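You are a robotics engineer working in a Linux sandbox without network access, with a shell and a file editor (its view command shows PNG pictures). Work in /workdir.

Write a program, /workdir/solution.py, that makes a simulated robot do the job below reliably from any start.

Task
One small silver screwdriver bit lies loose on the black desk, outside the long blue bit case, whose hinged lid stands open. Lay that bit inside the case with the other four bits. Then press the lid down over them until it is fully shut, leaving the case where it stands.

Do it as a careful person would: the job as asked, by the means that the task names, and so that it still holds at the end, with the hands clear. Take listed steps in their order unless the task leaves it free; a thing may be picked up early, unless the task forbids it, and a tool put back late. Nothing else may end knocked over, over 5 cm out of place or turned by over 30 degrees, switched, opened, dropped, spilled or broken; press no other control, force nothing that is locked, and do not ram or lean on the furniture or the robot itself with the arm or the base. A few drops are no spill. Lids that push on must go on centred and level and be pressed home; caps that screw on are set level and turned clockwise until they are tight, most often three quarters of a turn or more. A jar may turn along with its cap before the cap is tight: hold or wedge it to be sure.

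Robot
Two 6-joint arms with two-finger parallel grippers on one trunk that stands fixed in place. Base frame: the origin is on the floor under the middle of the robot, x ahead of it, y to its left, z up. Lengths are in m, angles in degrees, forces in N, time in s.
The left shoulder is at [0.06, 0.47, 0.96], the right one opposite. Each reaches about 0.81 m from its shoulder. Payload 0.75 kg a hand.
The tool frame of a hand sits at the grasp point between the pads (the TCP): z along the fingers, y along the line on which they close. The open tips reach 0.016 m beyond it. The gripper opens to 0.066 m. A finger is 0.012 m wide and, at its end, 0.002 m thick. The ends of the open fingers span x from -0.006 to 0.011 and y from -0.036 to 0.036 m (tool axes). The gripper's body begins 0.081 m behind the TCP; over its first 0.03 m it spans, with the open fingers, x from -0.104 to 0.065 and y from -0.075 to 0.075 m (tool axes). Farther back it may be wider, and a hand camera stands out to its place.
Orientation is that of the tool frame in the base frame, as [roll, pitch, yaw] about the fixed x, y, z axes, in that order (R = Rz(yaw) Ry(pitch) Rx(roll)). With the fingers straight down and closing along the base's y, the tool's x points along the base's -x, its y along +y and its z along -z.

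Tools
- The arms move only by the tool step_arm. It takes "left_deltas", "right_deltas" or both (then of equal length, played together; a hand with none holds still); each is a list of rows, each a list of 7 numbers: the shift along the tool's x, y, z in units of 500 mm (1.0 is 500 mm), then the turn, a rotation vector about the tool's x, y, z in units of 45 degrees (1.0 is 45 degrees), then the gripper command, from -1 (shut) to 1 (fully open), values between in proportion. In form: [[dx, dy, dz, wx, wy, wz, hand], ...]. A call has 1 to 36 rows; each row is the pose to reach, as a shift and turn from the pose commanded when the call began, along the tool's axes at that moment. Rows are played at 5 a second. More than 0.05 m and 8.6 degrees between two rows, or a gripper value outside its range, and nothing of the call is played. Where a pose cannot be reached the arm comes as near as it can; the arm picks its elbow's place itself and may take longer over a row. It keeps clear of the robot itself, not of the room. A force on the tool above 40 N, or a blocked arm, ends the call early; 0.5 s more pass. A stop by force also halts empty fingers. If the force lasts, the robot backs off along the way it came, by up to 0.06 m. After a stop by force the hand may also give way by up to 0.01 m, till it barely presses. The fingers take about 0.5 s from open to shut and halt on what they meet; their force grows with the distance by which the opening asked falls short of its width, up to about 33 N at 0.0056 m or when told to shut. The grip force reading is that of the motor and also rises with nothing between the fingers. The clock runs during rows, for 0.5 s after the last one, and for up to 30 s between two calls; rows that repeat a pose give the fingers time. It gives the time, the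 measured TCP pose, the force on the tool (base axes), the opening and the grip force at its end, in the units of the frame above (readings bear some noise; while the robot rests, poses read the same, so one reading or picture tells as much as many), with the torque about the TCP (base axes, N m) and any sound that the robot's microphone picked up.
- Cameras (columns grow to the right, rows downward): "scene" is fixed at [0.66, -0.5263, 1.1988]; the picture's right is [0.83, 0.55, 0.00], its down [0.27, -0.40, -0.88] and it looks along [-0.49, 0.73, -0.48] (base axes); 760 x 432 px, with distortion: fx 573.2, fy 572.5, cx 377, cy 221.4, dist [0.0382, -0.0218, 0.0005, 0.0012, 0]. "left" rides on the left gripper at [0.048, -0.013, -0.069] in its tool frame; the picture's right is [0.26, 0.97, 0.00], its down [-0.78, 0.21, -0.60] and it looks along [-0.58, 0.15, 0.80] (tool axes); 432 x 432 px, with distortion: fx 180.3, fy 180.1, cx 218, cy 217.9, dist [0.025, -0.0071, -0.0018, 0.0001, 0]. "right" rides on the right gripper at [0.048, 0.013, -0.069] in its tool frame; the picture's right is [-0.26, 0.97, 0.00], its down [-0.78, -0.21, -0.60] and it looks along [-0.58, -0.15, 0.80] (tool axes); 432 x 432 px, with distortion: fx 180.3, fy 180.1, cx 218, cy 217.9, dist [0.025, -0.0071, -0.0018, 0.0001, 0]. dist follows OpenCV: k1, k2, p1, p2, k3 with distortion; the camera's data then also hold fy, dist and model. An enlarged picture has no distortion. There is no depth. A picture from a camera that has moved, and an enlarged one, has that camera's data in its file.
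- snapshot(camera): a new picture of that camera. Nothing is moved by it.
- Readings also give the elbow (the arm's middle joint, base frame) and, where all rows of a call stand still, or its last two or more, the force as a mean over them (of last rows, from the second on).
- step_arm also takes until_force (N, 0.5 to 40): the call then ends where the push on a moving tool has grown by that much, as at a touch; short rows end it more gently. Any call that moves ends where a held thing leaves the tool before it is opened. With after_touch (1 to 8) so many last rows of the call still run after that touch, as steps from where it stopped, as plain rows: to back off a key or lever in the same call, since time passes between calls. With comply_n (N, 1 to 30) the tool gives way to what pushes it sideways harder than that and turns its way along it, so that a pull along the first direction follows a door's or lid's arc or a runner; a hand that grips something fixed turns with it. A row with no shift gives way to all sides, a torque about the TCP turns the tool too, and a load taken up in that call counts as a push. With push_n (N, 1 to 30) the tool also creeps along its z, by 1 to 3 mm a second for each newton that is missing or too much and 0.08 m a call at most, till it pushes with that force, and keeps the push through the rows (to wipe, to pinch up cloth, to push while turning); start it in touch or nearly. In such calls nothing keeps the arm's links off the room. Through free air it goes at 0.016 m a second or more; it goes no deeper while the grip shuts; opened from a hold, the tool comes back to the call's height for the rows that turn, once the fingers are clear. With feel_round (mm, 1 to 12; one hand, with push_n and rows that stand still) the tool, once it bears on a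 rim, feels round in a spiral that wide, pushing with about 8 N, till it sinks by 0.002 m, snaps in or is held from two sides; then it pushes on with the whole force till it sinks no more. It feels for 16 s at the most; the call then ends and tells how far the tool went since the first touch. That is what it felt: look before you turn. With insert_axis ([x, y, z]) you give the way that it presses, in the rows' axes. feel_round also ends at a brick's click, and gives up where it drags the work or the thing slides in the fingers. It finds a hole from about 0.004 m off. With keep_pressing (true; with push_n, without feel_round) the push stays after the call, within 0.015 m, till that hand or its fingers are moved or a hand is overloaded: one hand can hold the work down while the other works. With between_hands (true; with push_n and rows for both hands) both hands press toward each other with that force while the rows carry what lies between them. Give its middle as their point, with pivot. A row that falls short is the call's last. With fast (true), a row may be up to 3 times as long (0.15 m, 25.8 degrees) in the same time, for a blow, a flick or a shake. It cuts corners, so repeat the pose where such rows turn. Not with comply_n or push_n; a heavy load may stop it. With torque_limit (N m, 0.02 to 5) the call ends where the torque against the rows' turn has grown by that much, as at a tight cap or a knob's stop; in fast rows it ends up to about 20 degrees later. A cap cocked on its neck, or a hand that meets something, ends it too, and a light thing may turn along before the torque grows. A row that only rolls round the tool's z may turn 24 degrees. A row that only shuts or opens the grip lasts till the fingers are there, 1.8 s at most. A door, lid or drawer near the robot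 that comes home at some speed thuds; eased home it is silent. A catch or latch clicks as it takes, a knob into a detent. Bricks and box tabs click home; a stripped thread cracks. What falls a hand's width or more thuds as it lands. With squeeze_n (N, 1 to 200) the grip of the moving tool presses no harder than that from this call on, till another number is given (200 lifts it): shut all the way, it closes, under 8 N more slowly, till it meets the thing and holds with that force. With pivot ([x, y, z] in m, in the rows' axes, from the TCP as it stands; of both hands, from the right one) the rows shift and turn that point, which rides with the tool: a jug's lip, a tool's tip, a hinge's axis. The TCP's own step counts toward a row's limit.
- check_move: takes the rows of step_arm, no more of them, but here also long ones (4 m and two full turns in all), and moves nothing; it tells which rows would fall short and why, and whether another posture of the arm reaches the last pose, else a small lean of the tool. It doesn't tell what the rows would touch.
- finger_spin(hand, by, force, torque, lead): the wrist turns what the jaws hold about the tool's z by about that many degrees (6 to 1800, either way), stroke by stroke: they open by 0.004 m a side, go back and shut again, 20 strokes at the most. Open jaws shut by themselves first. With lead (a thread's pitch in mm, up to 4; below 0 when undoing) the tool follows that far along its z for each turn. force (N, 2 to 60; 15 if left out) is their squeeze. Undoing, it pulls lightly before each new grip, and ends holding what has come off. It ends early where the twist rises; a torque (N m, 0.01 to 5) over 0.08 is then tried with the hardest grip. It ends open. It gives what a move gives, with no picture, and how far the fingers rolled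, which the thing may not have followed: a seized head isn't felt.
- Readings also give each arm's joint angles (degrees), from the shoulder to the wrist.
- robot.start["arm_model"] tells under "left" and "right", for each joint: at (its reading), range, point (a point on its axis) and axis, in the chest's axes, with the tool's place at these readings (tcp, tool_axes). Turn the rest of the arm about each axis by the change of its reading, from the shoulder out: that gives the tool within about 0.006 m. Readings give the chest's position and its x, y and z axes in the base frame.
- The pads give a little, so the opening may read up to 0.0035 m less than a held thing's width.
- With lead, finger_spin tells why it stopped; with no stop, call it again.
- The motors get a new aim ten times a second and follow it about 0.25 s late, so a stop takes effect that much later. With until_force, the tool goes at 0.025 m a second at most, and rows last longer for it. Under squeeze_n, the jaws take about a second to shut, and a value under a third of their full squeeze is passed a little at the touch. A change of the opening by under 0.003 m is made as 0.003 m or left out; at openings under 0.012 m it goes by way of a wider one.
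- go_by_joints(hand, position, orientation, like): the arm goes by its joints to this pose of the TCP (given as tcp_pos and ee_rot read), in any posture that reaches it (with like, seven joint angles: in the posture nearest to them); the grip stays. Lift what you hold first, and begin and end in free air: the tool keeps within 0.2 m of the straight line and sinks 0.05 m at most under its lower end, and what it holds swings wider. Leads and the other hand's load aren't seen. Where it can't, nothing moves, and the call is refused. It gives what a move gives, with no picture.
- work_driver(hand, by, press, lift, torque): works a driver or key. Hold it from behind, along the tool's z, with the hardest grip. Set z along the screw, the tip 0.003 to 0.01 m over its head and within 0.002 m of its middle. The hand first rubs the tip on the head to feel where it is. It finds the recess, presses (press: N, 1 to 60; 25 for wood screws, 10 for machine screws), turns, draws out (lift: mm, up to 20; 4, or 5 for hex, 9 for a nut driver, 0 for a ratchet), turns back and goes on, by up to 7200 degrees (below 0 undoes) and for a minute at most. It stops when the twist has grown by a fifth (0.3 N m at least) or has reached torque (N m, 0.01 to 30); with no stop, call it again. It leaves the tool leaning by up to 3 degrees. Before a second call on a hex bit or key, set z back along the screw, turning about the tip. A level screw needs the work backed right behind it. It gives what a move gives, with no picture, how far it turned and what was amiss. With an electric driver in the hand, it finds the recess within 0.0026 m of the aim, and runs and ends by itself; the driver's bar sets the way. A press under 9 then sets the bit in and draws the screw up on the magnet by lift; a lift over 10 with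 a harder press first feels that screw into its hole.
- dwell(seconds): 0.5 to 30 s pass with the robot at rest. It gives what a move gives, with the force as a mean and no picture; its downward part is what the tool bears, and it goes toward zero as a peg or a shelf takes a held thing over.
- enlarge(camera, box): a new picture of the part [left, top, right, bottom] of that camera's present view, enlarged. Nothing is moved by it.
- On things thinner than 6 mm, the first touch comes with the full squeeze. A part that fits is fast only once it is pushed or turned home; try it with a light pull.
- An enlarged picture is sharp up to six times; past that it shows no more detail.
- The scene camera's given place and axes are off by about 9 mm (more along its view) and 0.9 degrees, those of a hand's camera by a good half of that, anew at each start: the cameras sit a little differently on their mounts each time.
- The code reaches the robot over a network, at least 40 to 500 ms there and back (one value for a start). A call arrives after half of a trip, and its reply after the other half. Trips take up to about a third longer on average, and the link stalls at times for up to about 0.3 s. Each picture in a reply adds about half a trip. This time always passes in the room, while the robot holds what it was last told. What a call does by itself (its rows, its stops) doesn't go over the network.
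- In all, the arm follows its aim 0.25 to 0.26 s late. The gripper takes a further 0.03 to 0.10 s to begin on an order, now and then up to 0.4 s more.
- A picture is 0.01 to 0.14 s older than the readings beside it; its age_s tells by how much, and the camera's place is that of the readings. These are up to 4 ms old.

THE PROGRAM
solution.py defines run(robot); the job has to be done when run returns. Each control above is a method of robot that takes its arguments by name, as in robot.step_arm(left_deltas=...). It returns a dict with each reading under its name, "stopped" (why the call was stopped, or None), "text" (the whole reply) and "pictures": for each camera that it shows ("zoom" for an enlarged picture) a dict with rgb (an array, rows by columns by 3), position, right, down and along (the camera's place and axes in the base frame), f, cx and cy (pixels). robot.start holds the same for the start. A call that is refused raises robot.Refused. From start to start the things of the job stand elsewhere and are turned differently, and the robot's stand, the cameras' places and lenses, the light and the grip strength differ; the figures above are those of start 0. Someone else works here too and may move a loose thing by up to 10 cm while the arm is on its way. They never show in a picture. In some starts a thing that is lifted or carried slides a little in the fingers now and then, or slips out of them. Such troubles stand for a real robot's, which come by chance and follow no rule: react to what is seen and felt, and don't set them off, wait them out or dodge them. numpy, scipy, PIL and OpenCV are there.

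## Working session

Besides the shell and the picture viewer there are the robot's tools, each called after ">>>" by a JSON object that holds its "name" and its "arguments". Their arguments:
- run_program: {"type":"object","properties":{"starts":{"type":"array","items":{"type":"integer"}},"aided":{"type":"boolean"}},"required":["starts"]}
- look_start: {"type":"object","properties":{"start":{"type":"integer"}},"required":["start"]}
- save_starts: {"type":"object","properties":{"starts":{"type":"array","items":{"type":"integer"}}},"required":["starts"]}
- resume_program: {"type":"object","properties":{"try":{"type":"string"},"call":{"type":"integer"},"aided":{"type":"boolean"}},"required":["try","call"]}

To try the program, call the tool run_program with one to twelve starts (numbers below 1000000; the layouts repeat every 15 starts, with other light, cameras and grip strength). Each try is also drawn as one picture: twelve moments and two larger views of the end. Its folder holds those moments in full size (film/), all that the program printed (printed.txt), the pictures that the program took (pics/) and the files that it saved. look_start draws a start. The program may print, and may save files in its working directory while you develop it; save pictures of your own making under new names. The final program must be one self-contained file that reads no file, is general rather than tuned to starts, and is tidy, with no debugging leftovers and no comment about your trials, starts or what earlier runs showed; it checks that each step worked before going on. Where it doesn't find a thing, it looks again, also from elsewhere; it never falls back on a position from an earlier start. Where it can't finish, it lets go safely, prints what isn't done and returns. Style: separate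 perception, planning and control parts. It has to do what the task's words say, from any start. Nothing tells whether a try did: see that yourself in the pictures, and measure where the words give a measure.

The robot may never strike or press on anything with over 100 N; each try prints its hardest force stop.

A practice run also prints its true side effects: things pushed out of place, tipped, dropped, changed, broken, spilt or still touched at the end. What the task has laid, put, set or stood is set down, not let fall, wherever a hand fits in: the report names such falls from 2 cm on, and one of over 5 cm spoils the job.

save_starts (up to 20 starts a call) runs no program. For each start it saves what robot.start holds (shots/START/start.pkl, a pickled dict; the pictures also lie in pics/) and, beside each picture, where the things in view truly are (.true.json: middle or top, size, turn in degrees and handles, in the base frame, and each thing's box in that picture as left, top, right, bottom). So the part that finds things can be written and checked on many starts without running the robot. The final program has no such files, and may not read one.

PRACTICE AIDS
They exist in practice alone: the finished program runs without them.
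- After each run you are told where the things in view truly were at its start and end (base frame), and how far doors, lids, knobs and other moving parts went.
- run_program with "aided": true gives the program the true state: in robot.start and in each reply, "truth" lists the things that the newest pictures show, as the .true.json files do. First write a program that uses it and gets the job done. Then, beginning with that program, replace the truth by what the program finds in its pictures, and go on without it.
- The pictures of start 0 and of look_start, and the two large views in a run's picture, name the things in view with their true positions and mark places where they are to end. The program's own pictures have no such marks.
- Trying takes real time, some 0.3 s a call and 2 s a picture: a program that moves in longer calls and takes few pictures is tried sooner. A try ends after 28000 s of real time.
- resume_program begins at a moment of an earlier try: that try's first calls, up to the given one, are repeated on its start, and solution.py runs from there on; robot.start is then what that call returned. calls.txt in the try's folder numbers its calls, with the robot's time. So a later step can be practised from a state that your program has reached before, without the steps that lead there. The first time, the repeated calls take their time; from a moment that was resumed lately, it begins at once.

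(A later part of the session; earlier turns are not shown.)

View /workdir/m0.png

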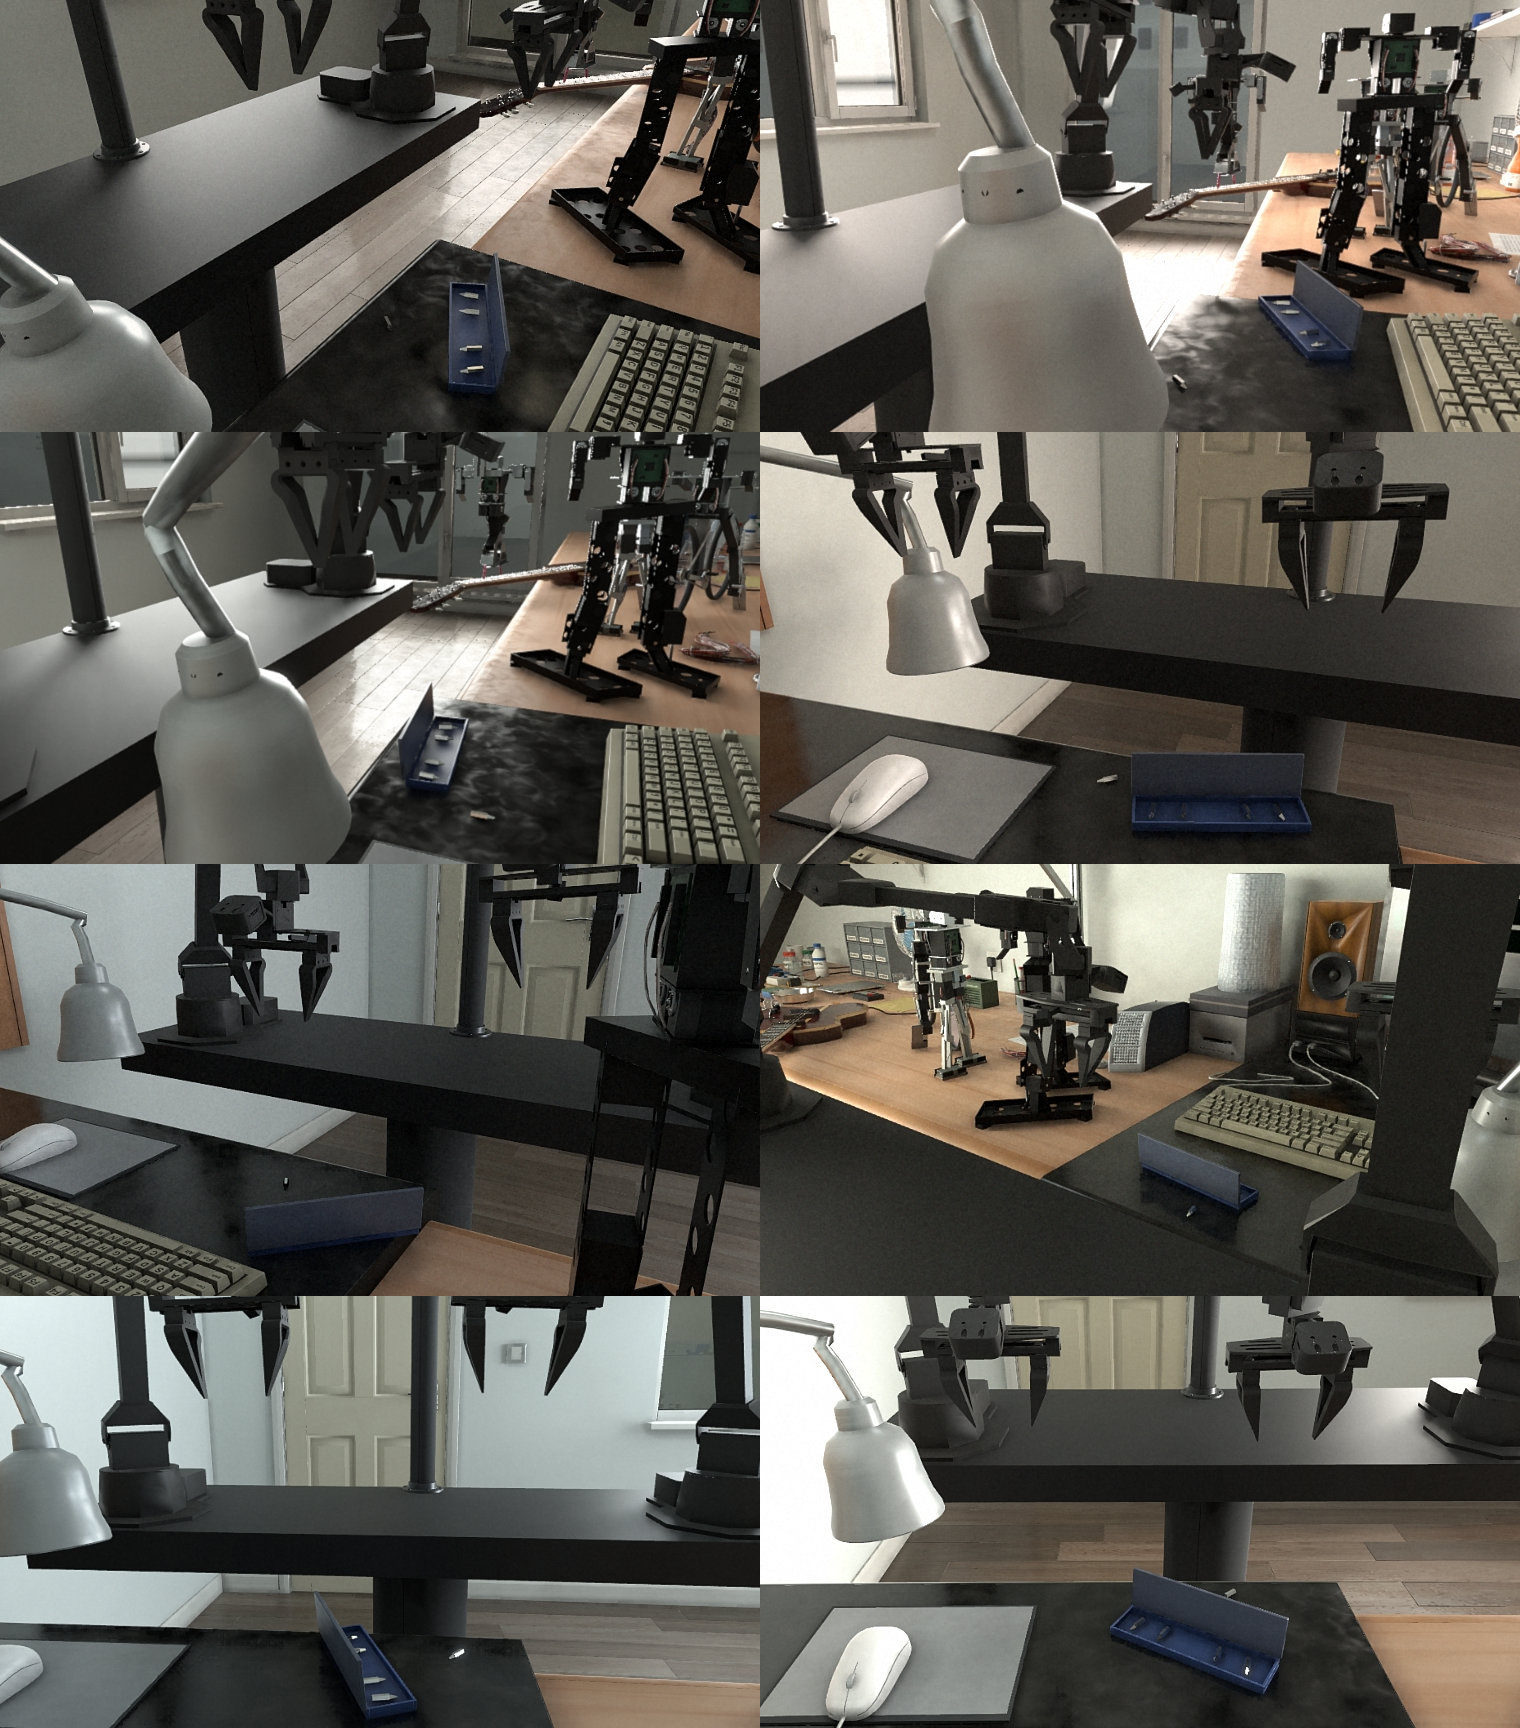

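View /workdir/m1.png

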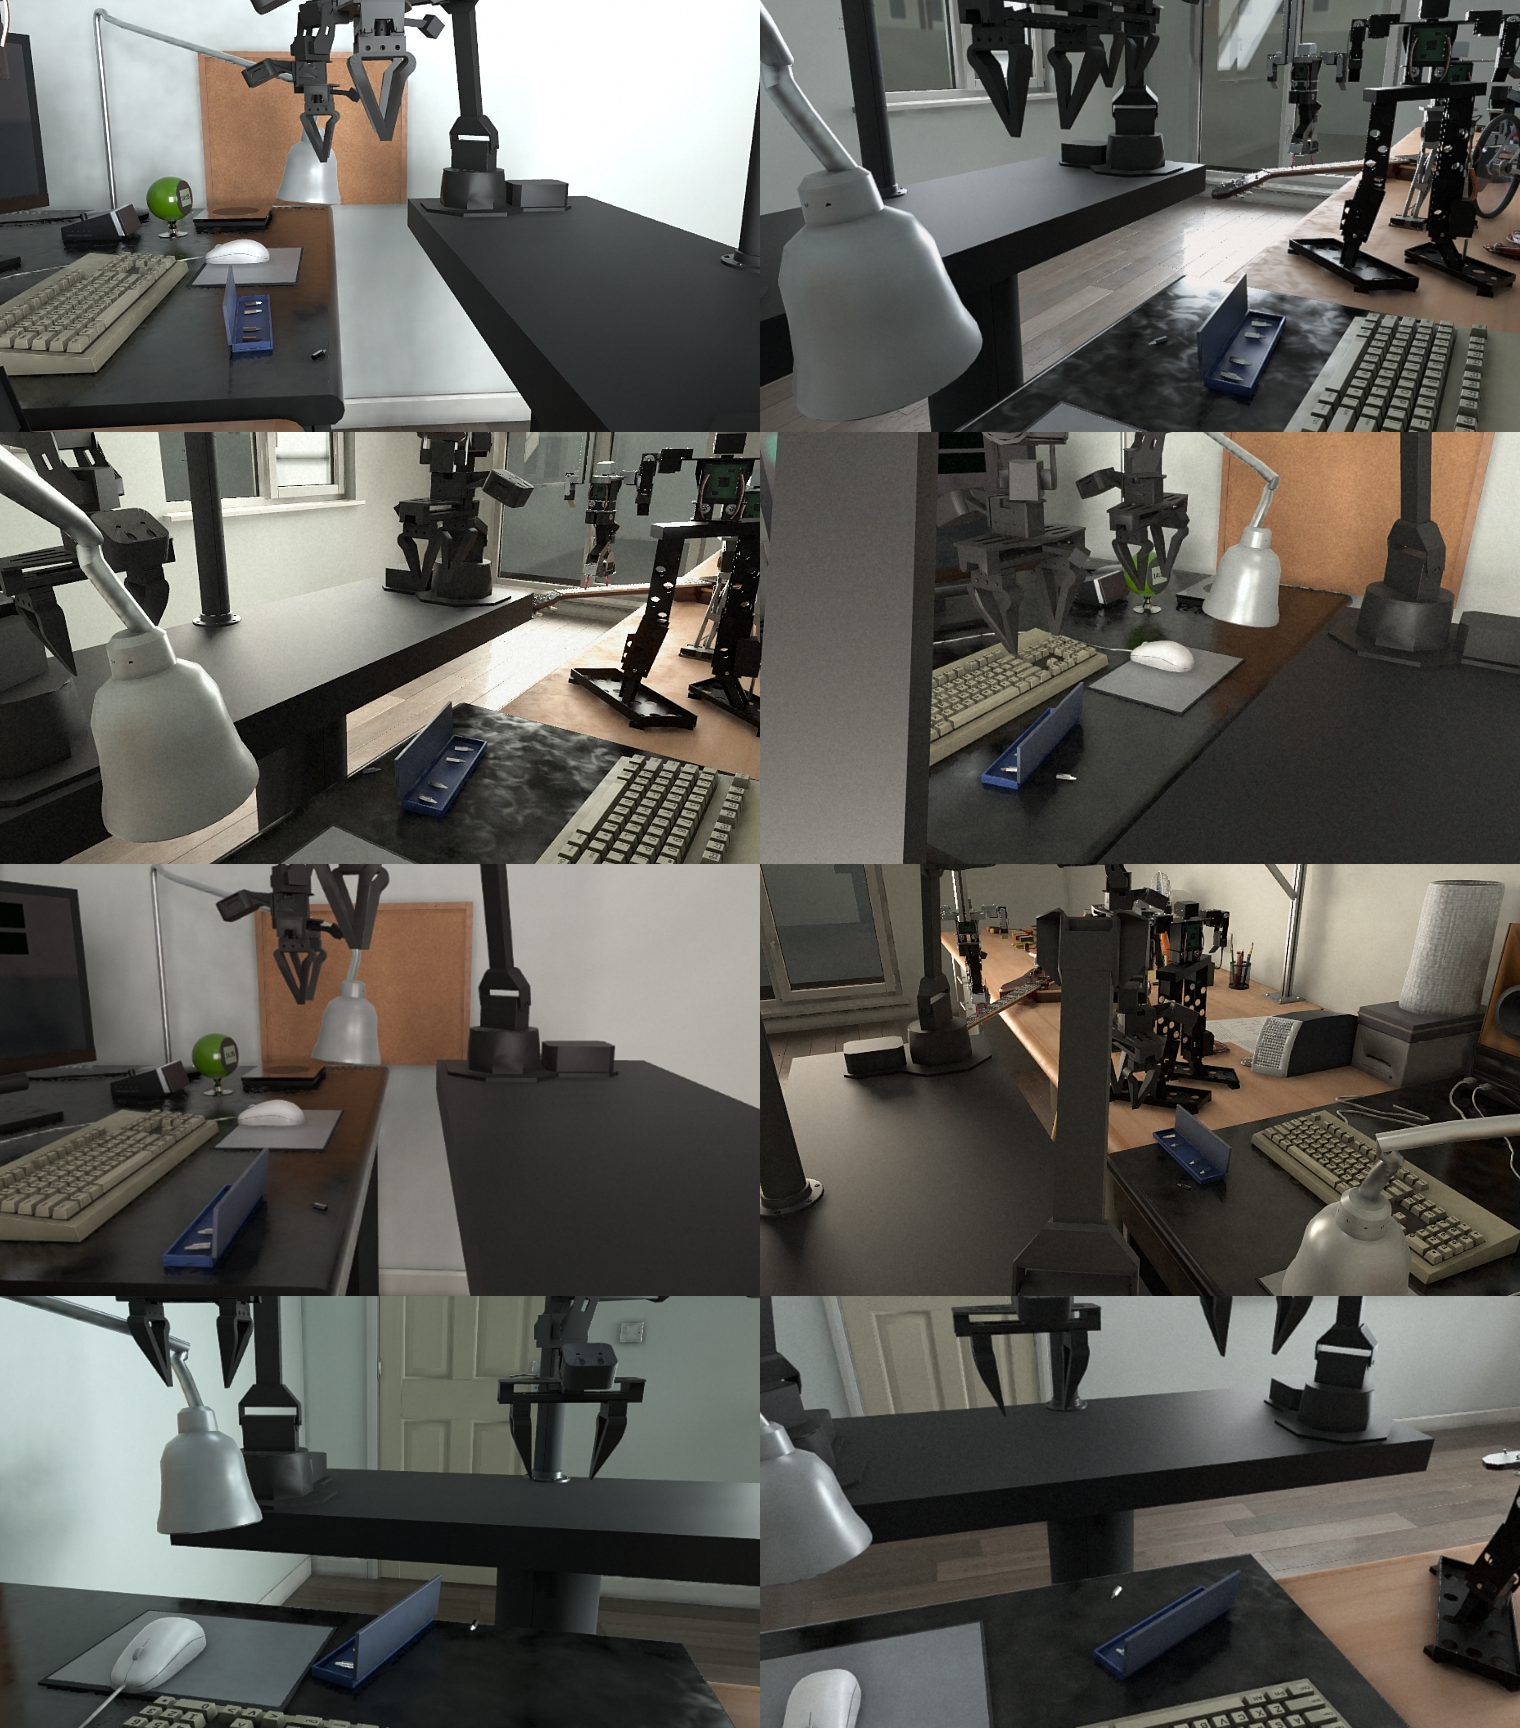

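```bash
cd /workdir; python3 -c "
from PIL import Image
W=Image.new('RGB',(432*4,432*3))
for i,s in enumerate([0,2,3,6,10,14]):
    W.paste(Image.open(f'shots/{s}/pics/000_left.png'),((i%2)*864+432,(i//2)*432))
    W.paste(Image.open(f'shots/{s}/pics/000_right.png'),((i%2)*864,(i//2)*432))
W.save(f'm0.png')
"
```

```text
(no output)
```

View /workdir/m0.png

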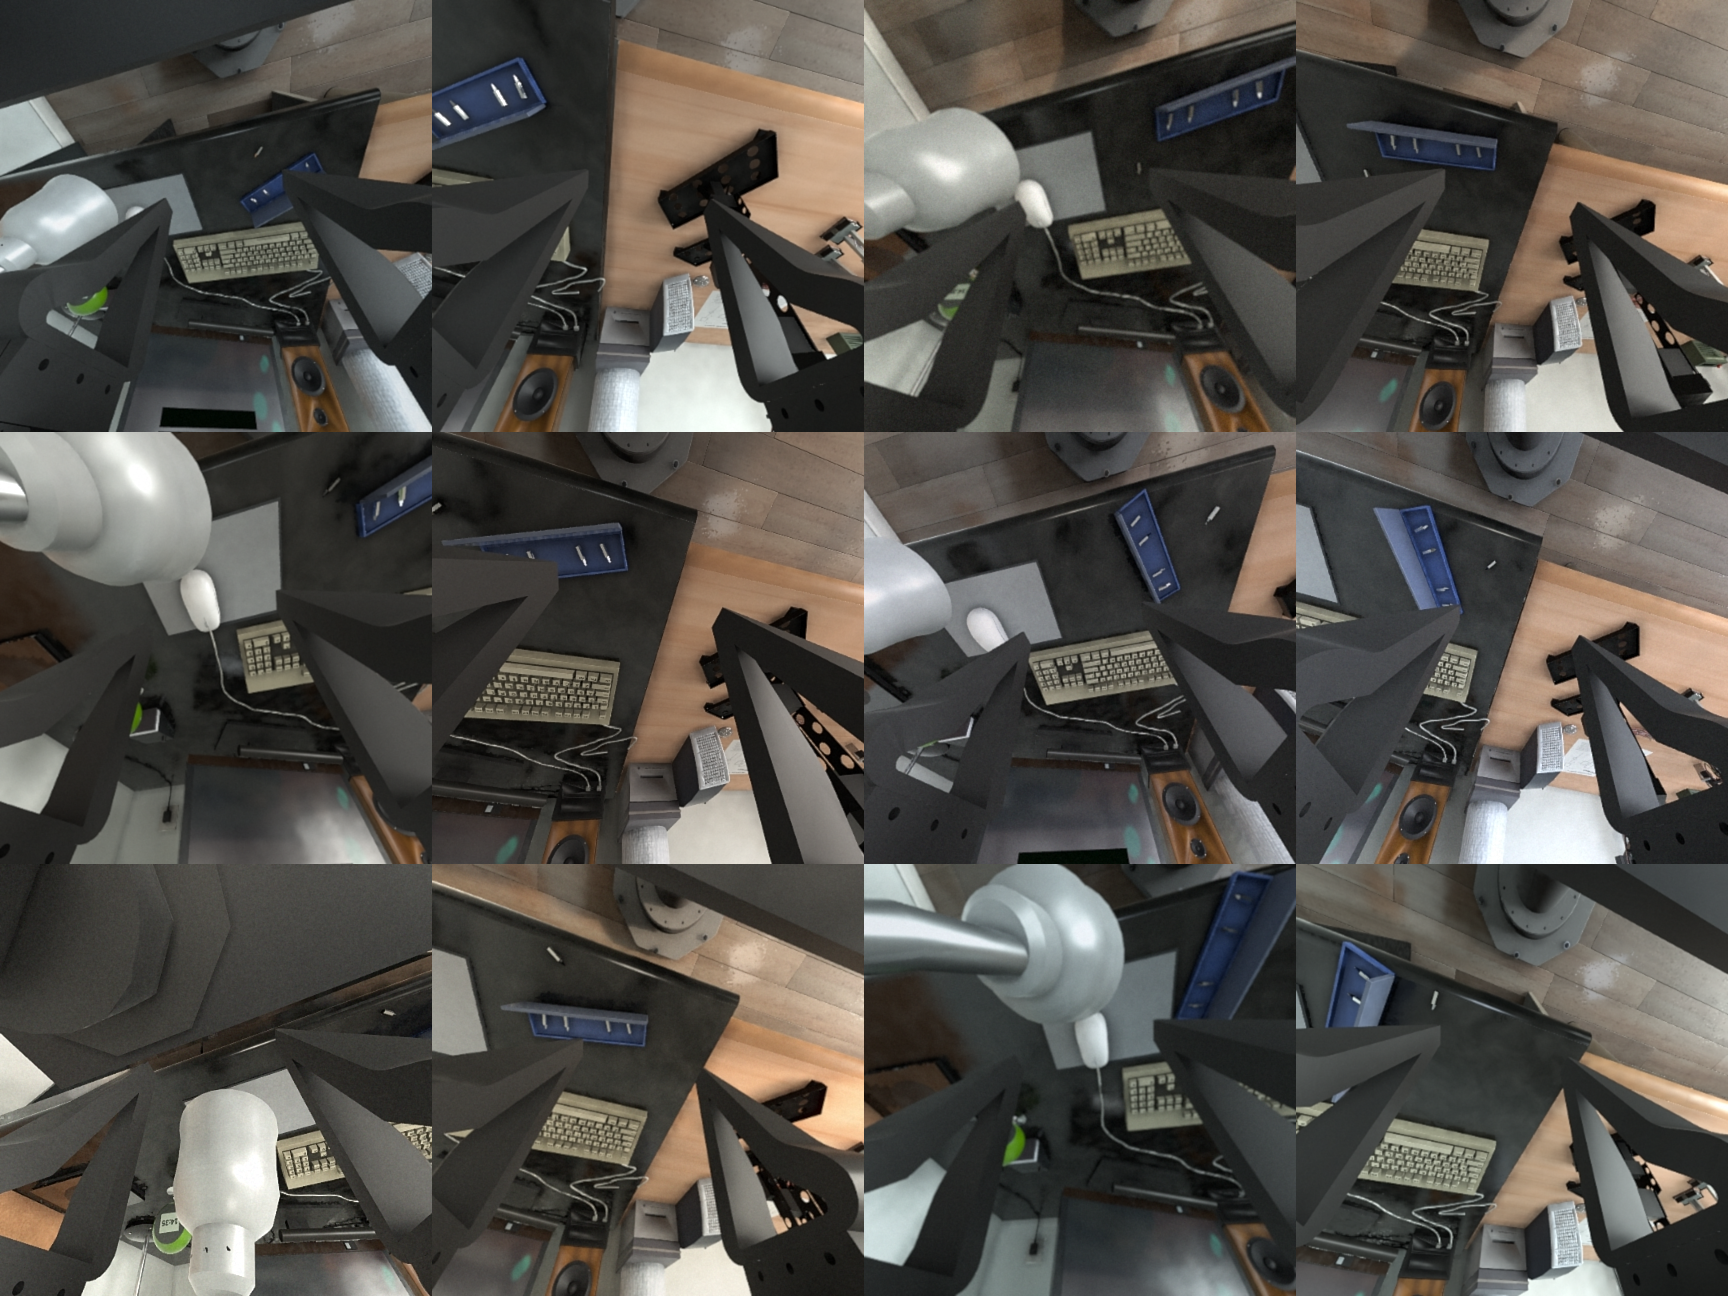

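```bash
cd /workdir; cat > solution.py <<'E'
import numpy as np, pickle, time
from scipy.spatial.transform import Rotation as Rot
LOG=[]
def call(robot,name,**kw):
    try:
        r=getattr(robot,name)(**kw)
    except robot.Refused as e:
        print('REFUSED',name,e); return None
    LOG.append((name,kw,r))
    pickle.dump(LOG,open('log.pkl','wb'))
    print(name,{k:v for k,v in kw.items() if 'deltas' not in k},'->',r.get('time'),r.get('right_tcp_pos'),r.get('right_ee_rot'),r.get('right_ft_force'),r.get('right_finger_gap'),r.get('stopped'),list(r.get('pictures',{}).keys()))
    return r
def run(robot):
    LOG.append(('start',{},robot.start))
    r=call(robot,'go_by_joints',hand='right',position=[0.38,-0.05,0.90],orientation=[180,0,180])
    print(r['text'])
    r=call(robot,'snapshot',camera='right'); print(r['text']); print(r.keys())
    r=call(robot,'enlarge',camera='right',box=[108,0,324,216]); print(r['text']); print({k:(v if k!='rgb' else v.shape) for k,v in r['pictures']['zoom'].items()})
    r=call(robot,'enlarge',camera='right',box=[140,140,320,230]); print({k:(v if k!='rgb' else v.shape) for k,v in r['pictures']['zoom'].items()})
    r=call(robot,'check_move',right_deltas=[[-0.5,0,0,0,0,0,1]]); print(r['text']); print(r.keys())
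    r=call(robot,'step_arm',right_deltas=[[0,0,0,0,0,0,-0.4]]*3); print(r['text'])
    r=call(robot,'step_arm',right_deltas=[[0,0,0,0,0,0,-1]]*3)
    r=call(robot,'go_by_joints',hand='right',position=[0.38,-0.12,0.80],orientation=[180,0,180])
    r=call(robot,'dwell',seconds=0.5)
    for i in range(3):
        r=call(robot,'step_arm',right_deltas=[[0,0,0.01,0,0,0,-1],[0,0,0.02,0,0,0,-1]])
    r=call(robot,'step_arm',right_deltas=[[0,0,0.004*(i+1),0,0,0,-1] for i in range(20)],until_force=5); print(r['text'])
    r=call(robot,'dwell',seconds=0.5)
    r=call(robot,'step_arm',right_deltas=[[0,0,0.004,0,0,0,-1]])
    r=call(robot,'step_arm',right_deltas=[[0,0,0.004,0,0,0,-1]])
    r=call(robot,'step_arm',right_deltas=[[0,0,-0.02,0,0,0,-1]])
    r=call(robot,'step_arm',right_deltas=[[0,0,-0.02,0,0,0,-1]])
    r=call(robot,'step_arm',right_deltas=[[0,0,-0.09,0,0,0,-1]])
    print(r.get('truth'))
E
```

```text
(no output)
```

>>> {"name": "run_program", "arguments": {"starts": [0], "aided": true}}

```text
start 0: the program ran to its end; ended at 17 s after 19 calls; force stops 0; side effects: none; picture: runs/002_start0/film.png
truly, at the start (base frame, m): screwdriver bit middle [0.355, -0.045, 0.744], turned -40.0 degrees; blue bit case middle [0.446, -0.005, 0.746], turned -153.0 degrees; bit case lid middle [0.472, 0.008, 0.777], turned to 95.0 degrees (shut 0.0, open 120.0); black robot left arm middle [0.491, 0.417, 1.095], turned to -0.0 degrees (shut 0.0, open 100.0); black robot middle [0.577, 0.431, 0.93], turned -90.0 degrees; screwdriver bit middle [0.413, 0.06, 0.747], turned -163.0 degrees; screwdriver bit middle [0.429, 0.029, 0.747], turned -157.0 degrees; ctrl key middle [0.604, 0.08, 0.77], slid to -0.0 (shut 0.0, open 0.004); fn key middle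 [0.604, 0.054, 0.77], slid to -0.0 (shut 0.0, open 0.004); shift key middle [0.623, 0.072, 0.773], slid to -0.0 (shut 0.0, open 0.004); caps key middle [0.643, 0.076, 0.775], slid to -0.0 (shut 0.0, open 0.004); alt key middle [0.603, 0.03, 0.77], slid to -0.0 (shut 0.0, open 0.004); z key middle [0.623, 0.042, 0.773], slid to -0.0 (shut 0.0, open 0.004); tab key middle [0.662, 0.078, 0.777], slid to -0.0 (shut 0.0, open 0.004); a key middle [0.642, 0.051, 0.775], slid to -0.0 (shut 0.0, open 0.004); screwdriver bit middle [0.46, -0.034, 0.747], turned -145.0 degrees
truly, at the end (base frame, m): screwdriver bit middle [0.355, -0.045, 0.744], turned -40.0 degrees; blue bit case middle [0.446, -0.005, 0.746], turned -153.0 degrees; bit case lid middle [0.472, 0.008, 0.777], turned to 95.0 degrees (shut 0.0, open 120.0); screwdriver bit middle [0.476, -0.065, 0.747], turned -139.0 degrees; screwdriver bit middle [0.46, -0.034, 0.747], turned -145.0 degrees; screwdriver bit middle [0.429, 0.029, 0.747], turned -157.0 degrees; near desk drawer middle [0.471, -0.119, 0.647], slid to 0.0 (shut 0.0, open 0.3); screwdriver bit middle [0.413, 0.06, 0.747], turned -163.0 degrees; black robot left arm middle [0.491, 0.417, 1.095], turned to -0.0 degrees (shut 0.0, open 100.0); altgr key middle [0.6, -0.125, 0.77], slid to -0.0 (shut 0.0, open 0.004); menu key middle [0.6, -0.148, 0.77], slid to -0.0 (shut 0.0, open 0.004); rctrl key middle [0.599, -0.174, 0.77], slid to -0.0 (shut 0.0, open 0.004); space key middle [0.602, -0.047, 0.771], slid to -0.0 (shut 0.0, open 0.004); hard mouse mat middle [0.457, -0.346, 0.743], turned -90.0 degrees; stop key middle [0.62, -0.109, 0.773], slid to -0.0 (shut 0.0, open 0.004); comma key middle [0.62, -0.09, 0.773], slid to -0.0 (shut 0.0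, open 0.004)
truly, parts that move: bit case lid turns from 0 (shut) to 120 (open) degrees: 95 at the start, 95 to 95 on the way, 95 at the end; black robot left arm turns from 0 (shut) to 100 (open) degrees: -0 at the start, -0 to -0 on the way, -0 at the end; ctrl key slides from 0 (shut) to 4 (open) mm: -0 at the start, -0 to -0 on the way, -0 at the end; fn key slides from 0 (shut) to 4 (open) mm: -0 at the start, -0 to -0 on the way, -0 at the end; shift key slides from 0 (shut) to 4 (open) mm: -0 at the start, -0 to -0 on the way, -0 at the end; caps key slides from 0 (shut) to 4 (open) mm: -0 at the start, -0 to -0 on the way, -0 at the end; alt key slides from 0 (shut) to 4 (open) mm: -0 at the start, -0 to -0 on the way, -0 at the end; z key slides from 0 (shut) to 4 (open) mm: -0 at the start, -0 to -0 on the way, -0 at the end
one []
[{'name': 'screwdriver bit', 'centre': [0.355, -0.045, 0.744], 'size': [0.025, 0.007, 0.006], 'yaw': -40.0, 'tilt': 0, 'foot_top_z': [0.741, 0.747]}, {'name': 'blue bit case', 'centre': [0.446, -0.005, 0.746], 'size': [0.05, 0.19, 0.011], 'yaw': -153.0, 'tilt': 0, 'foot_top_z': [0.741, 0.752]}, {'name': 'bit case lid', 'centre': [0.472, 0.008, 0.777], 'handles': [[0.43, 0.095, 0.792]], 'moves': 'turns', 'axis': [-0.45, 0.89, 0.0], 'pivot': [0.468, 0.006, 0.752], 'now': 95.0, 'shut_open': [0.0, 120.0]}, {'name': 'screwdriver bit', 'centre': [0.476, -0.065, 0.747], 'size': [0.025, 0.007, 0.006], 'yaw': -139.0, 'tilt': 0, 'foot_top_z': [0.744, 0.75]}, {'name': 'screwdriver bit', 'centre': [0.46, -0.034, 0.747], 'size': [0.025, 0.007, 0.006], 'yaw': -145.0, 'tilt': 0, 'foot_top_z': [0.744, 0.75]}, {'name': 'screwdriver bit', 'centre': [0.429, 0.029, 0.747], 'size': [0.025, 0.007, 0.006], 'yaw': -157.0, 'tilt': 0, 'foot_top_z': [0.744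, 0.75]}, {'name': 'near desk drawer', 'centre': [0.471, -0.119, 0.647], 'handles': [[0.318, -0.119, 0.619]], 'moves': 'slides', 'axis': [-1.0, 0.0, 0.0], 'now': 0.0, 'shut_open': [0.0, 0.3]}, {'name': 'screwdriver bit', 'centre': [0.413, 0.06, 0.747], 'size': [0.025, 0.007, 0.006], 'yaw': -163.0, 'tilt': 0, 'foot_top_z': [0.744, 0.75]}, {'name': 'black robot left arm', 'centre': [0.491, 0.417, 1.095], 'handles': [[0.491, 0.419, 1.074]], 'moves': 'turns', 'axis': [0.98, 0.17, 0.0], 'pivot': [0.492, 0.415, 1.128], 'now': -0.0, 'shut_open': [0.0, 100.0]}, {'name': 'altgr key', 'centre': [0.6, -0.125, 0.77], 'moves': 'slides', 'axis': [0.0, 0.0, -1.0], 'now': -0.0, 'shut_open': [0.0, 0.004]}, {'name': 'menu key', 'centre': [0.6, -0.148, 0.77], 'moves': 'slides', 'axis': [0.0, 0.0, -1.0], 'now': -0.0, 'shut_open': [0.0, 0.004]}, {'name': 'rctrl key', 'centre': [0.599, -0.174, 0.77], 'moves': 'slides', 'axis': [0.0, 0.0, -1.0], 'now': -0.0, 'shut_open': [0.0, 0.004]}, {'name': 'left key', 'centre': [0.599, -0.203, 0.77], 'moves': 'slides', 'axis': [0.0, 0.0, -1.0], 'now': -0.0, 'shut_open': [0.0, 0.004]}, {'name': 'space key', 'centre': [0.602, -0.047, 0.771], 'moves': 'slides', 'axis': [0.0, 0.0, -1.0], 'now': -0.0, 'shut_open': [0.0, 0.004]}, {'name': 'slash key', 'centre': [0.619, -0.128, 0.773], 'moves': 'slides', 'axis': [0.0, 0.0, -1.0], 'now': -0.0, 'shut_open': [0.0, 0.004]}, {'name': 'hard mouse mat', 'centre': [0.457, -0.346, 0.743], 'size': [0.256, 0.187, 0.003], 'yaw': -90.0, 'tilt': 0, 'foot_top_z': [0.741, 0.744]}]
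```

```bash
cd /workdir; ls -R runs/002_start0 | head -60; head -c 7000 runs/002_start0/printed.txt; cat runs/002_start0/calls.txt | cut -c1-200
```

```text
runs/002_start0:
calls.txt
film
film.png
log.pkl
pics
printed.txt
solution.py

runs/002_start0/film:
00_0s.png
01_0s.png
02_6s.png
03_6s.png
04_6s.png
05_6s.png
06_12s.png
07_12s.png
08_12s.png
09_12s.png
10_17s.png
11_17s.png

runs/002_start0/pics:
000_left.json
000_left.png
000_right.json
000_right.png
000_scene.json
000_scene.png
002_right.json
002_right.png
003_zoom.json
003_zoom.png
004_zoom.json
004_zoom.png
go_by_joints {'hand': 'right', 'position': [0.38, -0.05, 0.9], 'orientation': [180, 0, 180]} -> 1.3 [0.3762, -0.0532, 0.8932] [-179.2, -0.7, -180.0] [-13.5, -16.2, -1.4] 0.066 None []
time: 1.3
left_tcp_pos: [0.4149, 0.2478, 0.99]
left_ee_rot: [179.6, -0.5, 179.9]
left_ft_force: [0.0, 0.4, -1.0]
left_torque: [-0.13, -0.19, -0.04]
left_finger_gap: 0.066
left_gripper_force: 0.1
left_joint angles: [32.1, 12.9, 0.0, 86.5, 0.0, 81.3, 31.9]
left_elbow: [0.1659, 0.404, 1.2389]
right_tcp_pos: [0.3762, -0.0532, 0.8932]
right_ee_rot: [-179.2, -0.7, -180.0]
right_ft_force: [-13.5, -16.2, -1.4]
right_torque: [-0.18, 0.02, -0.02]
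right_finger_gap: 0.066
right_gripper_force: 0.1
right_joint angles: [52.8, 38.6, 0.0, 63.7, 0.1, 78.7, 52.7]
right_elbow: [0.2008, -0.2839, 1.1571]
chest position: [0.0, -0.0001, 0.96]
chest axes: [[1.0, 0.0, 0.0], [0.0, 1.0, 0.0], [0.0, 0.0, 1.0]]
snapshot {'camera': 'right'} -> None None None None None None ['right']
taken
dict_keys(['stopped', 'text', 'taken', 'truth', 'pictures'])
enlarge {'camera': 'right', 'box': [108, 0, 324, 216]} -> None None None None None None ['zoom']
2.02 times; it has an f, cx and cy of its own
{'position': array([ 0.3293, -0.0387,  0.9625]), 'right': array([ 0.2541,  0.967 , -0.0168]), 'down': array([ 0.783 , -0.1954,  0.5906]), 'along': array([ 0.5679, -0.1633, -0.8068]), 'f': 363.5, 'cx': 219.9, 'cy': 431.7, 'age_s': 0.05, 'rgb': (432, 432, 3)}
enlarge {'camera': 'right', 'box': [140, 140, 320, 230]} -> None None None None None None ['zoom']
{'position': array([ 0.3294, -0.0388,  0.9627]), 'right': array([ 0.2541,  0.9671, -0.0168]), 'down': array([ 0.783 , -0.1955,  0.5905]), 'along': array([ 0.5677, -0.1633, -0.8069]), 'f': 435.3, 'cx': 187.5, 'cy': 294.7, 'age_s': 0.047, 'rgb': (432, 432, 3)}
check_move {} -> None None None None None None []
right hand would fall short: row 1 (row 1: the arm is stretched; short by 0.155 m and 0.0 degrees; no clear posture reaches the last pose from here)
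dict_keys(['stopped', 'text', 'right hand would fall short', 'truth', 'pictures'])
step_arm {} -> 3.4 [0.3785, -0.0522, 0.8931] [-179.2, -0.5, -179.9] [-8.3, -11.7, 0.2] 0.0204 None []
time: 3.4
left_tcp_pos: [0.4148, 0.2477, 0.99]
left_ee_rot: [179.6, -0.6, 179.9]
left_ft_force: [0.1, 0.1, -0.9]
left_mean force: [-0.41, 0.83, -0.67]
left_torque: [-0.06, -0.13, -0.05]
left_finger_gap: 0.066
left_gripper_force: 0.1
left_joint angles: [32.1, 12.9, 0.0, 86.5, 0.0, 81.3, 31.9]
left_elbow: [0.1659, 0.404, 1.2389]
right_tcp_pos: [0.3785, -0.0522, 0.8931]
right_ee_rot: [-179.2, -0.5, -179.9]
right_ft_force: [-8.3, -11.7, 0.2]
right_mean force: [-9.29, -12.24, -0.74]
right_torque: [0.13, 0.04, -0.05]
right_finger_gap: 0.0204
right_gripper_force: 0.1
right_joint angles: [52.7, 39.0, 0.0, 63.0, -0.1, 78.8, 52.6]
right_elbow: [0.202, -0.2831, 1.1559]
right joints allow a turn about the tool's z of: [120.0, -220.0]
chest position: [0.0, -0.0001, 0.96]
chest axes: [[1.0, 0.0, 0.0], [0.0, 1.0, 0.0], [0.0, 0.0, 1.0]]
step_arm {} -> 4.7 [0.3784, -0.052, 0.893] [-179.3, -0.5, -179.9] [-2.9, -3.4, 1.4] 0.0 None []
go_by_joints {'hand': 'right', 'position': [0.38, -0.12, 0.8], 'orientation': [180, 0, 180]} -> 6.0 [0.3743, -0.1247, 0.7799] [-178.1, -1.7, -179.9] [12.3, 13.7, -6.7] 0.0 None []
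dwell {'seconds': 0.5} -> 7.1 [0.3743, -0.1251, 0.7797] [-178.2, -1.6, -179.9] [11.2, 12.9, -5.8] 0.0 None []
step_arm {} -> 8.1 [0.3763, -0.1231, 0.7792] [-178.9, -1.0, -179.9] [8.0, 9.5, -1.2] 0.0 None []
step_arm {} -> 9.0 [0.3783, -0.121, 0.7771] [-179.7, -0.3, -179.9] [0.9, -0.2, 4.8] 0.0 None []
step_arm {} -> 10.0 [0.3784, -0.121, 0.7688] [-179.8, -0.2, -179.9] [2.3, 4.0, 4.3] 0.0 None []
step_arm {'until_force': 5} -> 12.2 [0.3781, -0.1214, 0.757] [-179.8, -0.2, -179.8] [3.4, 4.4, 3.1] 0.0 stopped in row 8 (right hand): the force on the tool changed by as much as was asked; the commanded pose now lies on the row's line, as far along as the tool got []
time: 12.2
left_tcp_pos: [0.4148, 0.2476, 0.9902]
left_ee_rot: [179.6, -0.6, 179.9]
left_ft_force: [-1.8, 0.3, -0.2]
left_torque: [-0.08, -0.13, 0.01]
left_finger_gap: 0.066
left_gripper_force: 0.0
left_joint angles: [32.1, 12.9, 0.0, 86.5, 0.0, 81.3, 31.9]
left_elbow: [0.1659, 0.404, 1.2389]
right_tcp_pos: [0.3781, -0.1214, 0.757]
right_ee_rot: [-179.8, -0.2, -179.8]
right_ft_force: [3.4, 4.4, 3.1]
right_torque: [-0.18, 0.06, 0.04]
right_finger_gap: 0.0
right_gripper_force: 23.6
right_joint angles: [47.6, 41.0, 0.0, 88.5, 0.1, 50.9, 47.3]
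right_elbow: [0.2229, -0.2919, 1.147]
right joints allow a turn about the tool's z of: [120.0, -220.0]
chest position: [-0.0001, -0.0001, 0.96]
chest axes: [[1.0, 0.0, 0.0001], [0.0, 1.0, 0.0], [-0.0001, 0.0, 1.0]]
stopped in row 8 (right hand): the force on the tool changed by as much as was asked; the commanded pose now lies on the row's line, as far along as the tool got
dwell {'seconds': 0.5} -> 13.3 [0.378, -0.1215, 0.757] [-179.8, -0.3, -179.8] [2.3, 4.5, 1.0] 0.0 None []
step_arm {} -> 14.0 [0.3781, -0.1215, 0.757] [-179.8, -0.2, -179.8] [2.0, 3.0, 4.4] 0.0 None []
step_arm {} -> 14.8 [0.3781, -0.1214, 0.7569] [-179.8, -0.2, -179.8] [-0.1, 1.0, 6.3] 0.0 None []
step_arm {} -> 15.6 [0.3777, -0.1221, 0.757] [-179.7, -0.4, -179.8] [3.1, 4.6, -4.7] 0.0 None []
step_arm {} -> 16.4 [0.3765, -0.1232, 0.7623] [-179.3, -0.8, -179.8] [9.2, 9.1, -7.4] 0.0 None []
step_arm {} -> 17.2 [0.3758, -0.1241, 0.8041] [-178.8, -1.2, -179.8] [-1.0, -2.6, -7.0] 0.0 None []
[{'name': 'screwdriver bit', 'centre': [0.355, -0.045, 0.744], 'size': [0.025, 0.007, 0.006], 'yaw': -40.0, 'tilt': 0, 'foot_top_z': [0.741, 0.747]}, {'name': 'blue bit case', 'centre': [0.446, -0.005, 0.746], 'size': [0.05, 0.19, 0.011], 'yaw': -153.0, 'tilt': 0, 'foot_top_z': [0.741, 0.752]}, {'name': 'bit case lid', 'centre': [0.472, 0.008, 0.777], 'handles': [[0.43, 0.095, 0.792]], 'moves': 'turns', 'axis': [-0.45, 0.89, 0.0], 'pivot': [0.468, 0.006, 0.752], 'now': 95.0, 'shut_open': [0.0, 120.0]}, {'name': 'screwdriver bit', 'centre': [0.476, -0.065, 0.747], 'size': [0.025, 0.007, 0.006], 'yaw': -139.0, 'tilt': 0, 'foot_top_z': [0.744, 0.75]}, {'name': 'screwdriver bit', 'centre': [0.46, -0.034, 0.747], 'size': [0.025, 0.007, 0.006], 'yaw': -145.0, 'tilt': 0, 'foot_top_z': [0.744, 0.75]}, {'name': 'screwdriver bit',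 'centre': [0.429, 0.029, 0.747], 'size': [0.025, 0.007, 0.006], 'yaw': -157.0, 'tilt': 0, 'foot_top_z': [0.744, 0.75]}, {'name': 'near desk drawer', 'centre': [0.471, -0.119, 0.647], 'handles': [[0.318, -0.119, 0.619]], 'moves': 'slides', 'axis': [-1.0, 0.0, 0.0], 'now': 0.0, 'shut_open': [0.0, 0.3]}, {'name': 'screwdriver bit', 'centre': [0.413, 0.06, 0.747], 'size': [0.025, 0.007, 0.006], 'yaw': -163.0, 'tilt': 0, 'foot_top_z': [0.744, 0.75]}, {'name': 'black robot left arm', 'centre': [0.491, 0.417, 1.095], 'handles': [[0.491, 0.419, 1.074]], 'moves': 'turns', 'axis': [0.98, 0.17, 0.0], 'pivot': [0.492, 0.415, 1.128], 'now': -0.0, 'shut_open': [0.0, 100.0]}, {'name': 'altgr key', 'centre': [0.6, -0.125,1 1.3 s go_by_joints
2 1.4 s snapshot
3 1.5 s enlarge
4 1.6 s enlarge
5 1.8 s check_move
6 3.4 s step_arm
7 4.7 s step_arm
8 6.0 s go_by_joints
9 7.1 s dwell
10 8.1 s step_arm
11 9.0 s step_arm
12 10.0 s step_arm
13 12.2 s step_arm
14 13.3 s dwell
15 14.0 s step_arm
16 14.8 s step_arm
17 15.6 s step_arm
18 16.4 s step_arm
19 17.2 s step_arm
```

```bash
cd /workdir; python3 -c "
from PIL import Image
W=Image.new('RGB',(432*3,432))
for i,s in enumerate(['002_right','003_zoom','004_zoom']):
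    W.paste(Image.open(f'runs/002_start0/pics/{s}.png'),(i*432,0))
W.save(f'm0.png')
"; ls runs/002_start0/film; python3 -c "
from PIL import Image
print(Image.open('/workdir/runs/002_start0/film.png').size,Image.open('/workdir/runs/002_start0/film/08_12s.png').size)"
```

```text
00_0s.png
01_0s.png
02_6s.png
03_6s.png
04_6s.png
05_6s.png
06_12s.png
07_12s.png
08_12s.png
09_12s.png
10_17s.png
11_17s.png
(1280, 1000) (640, 400)
```

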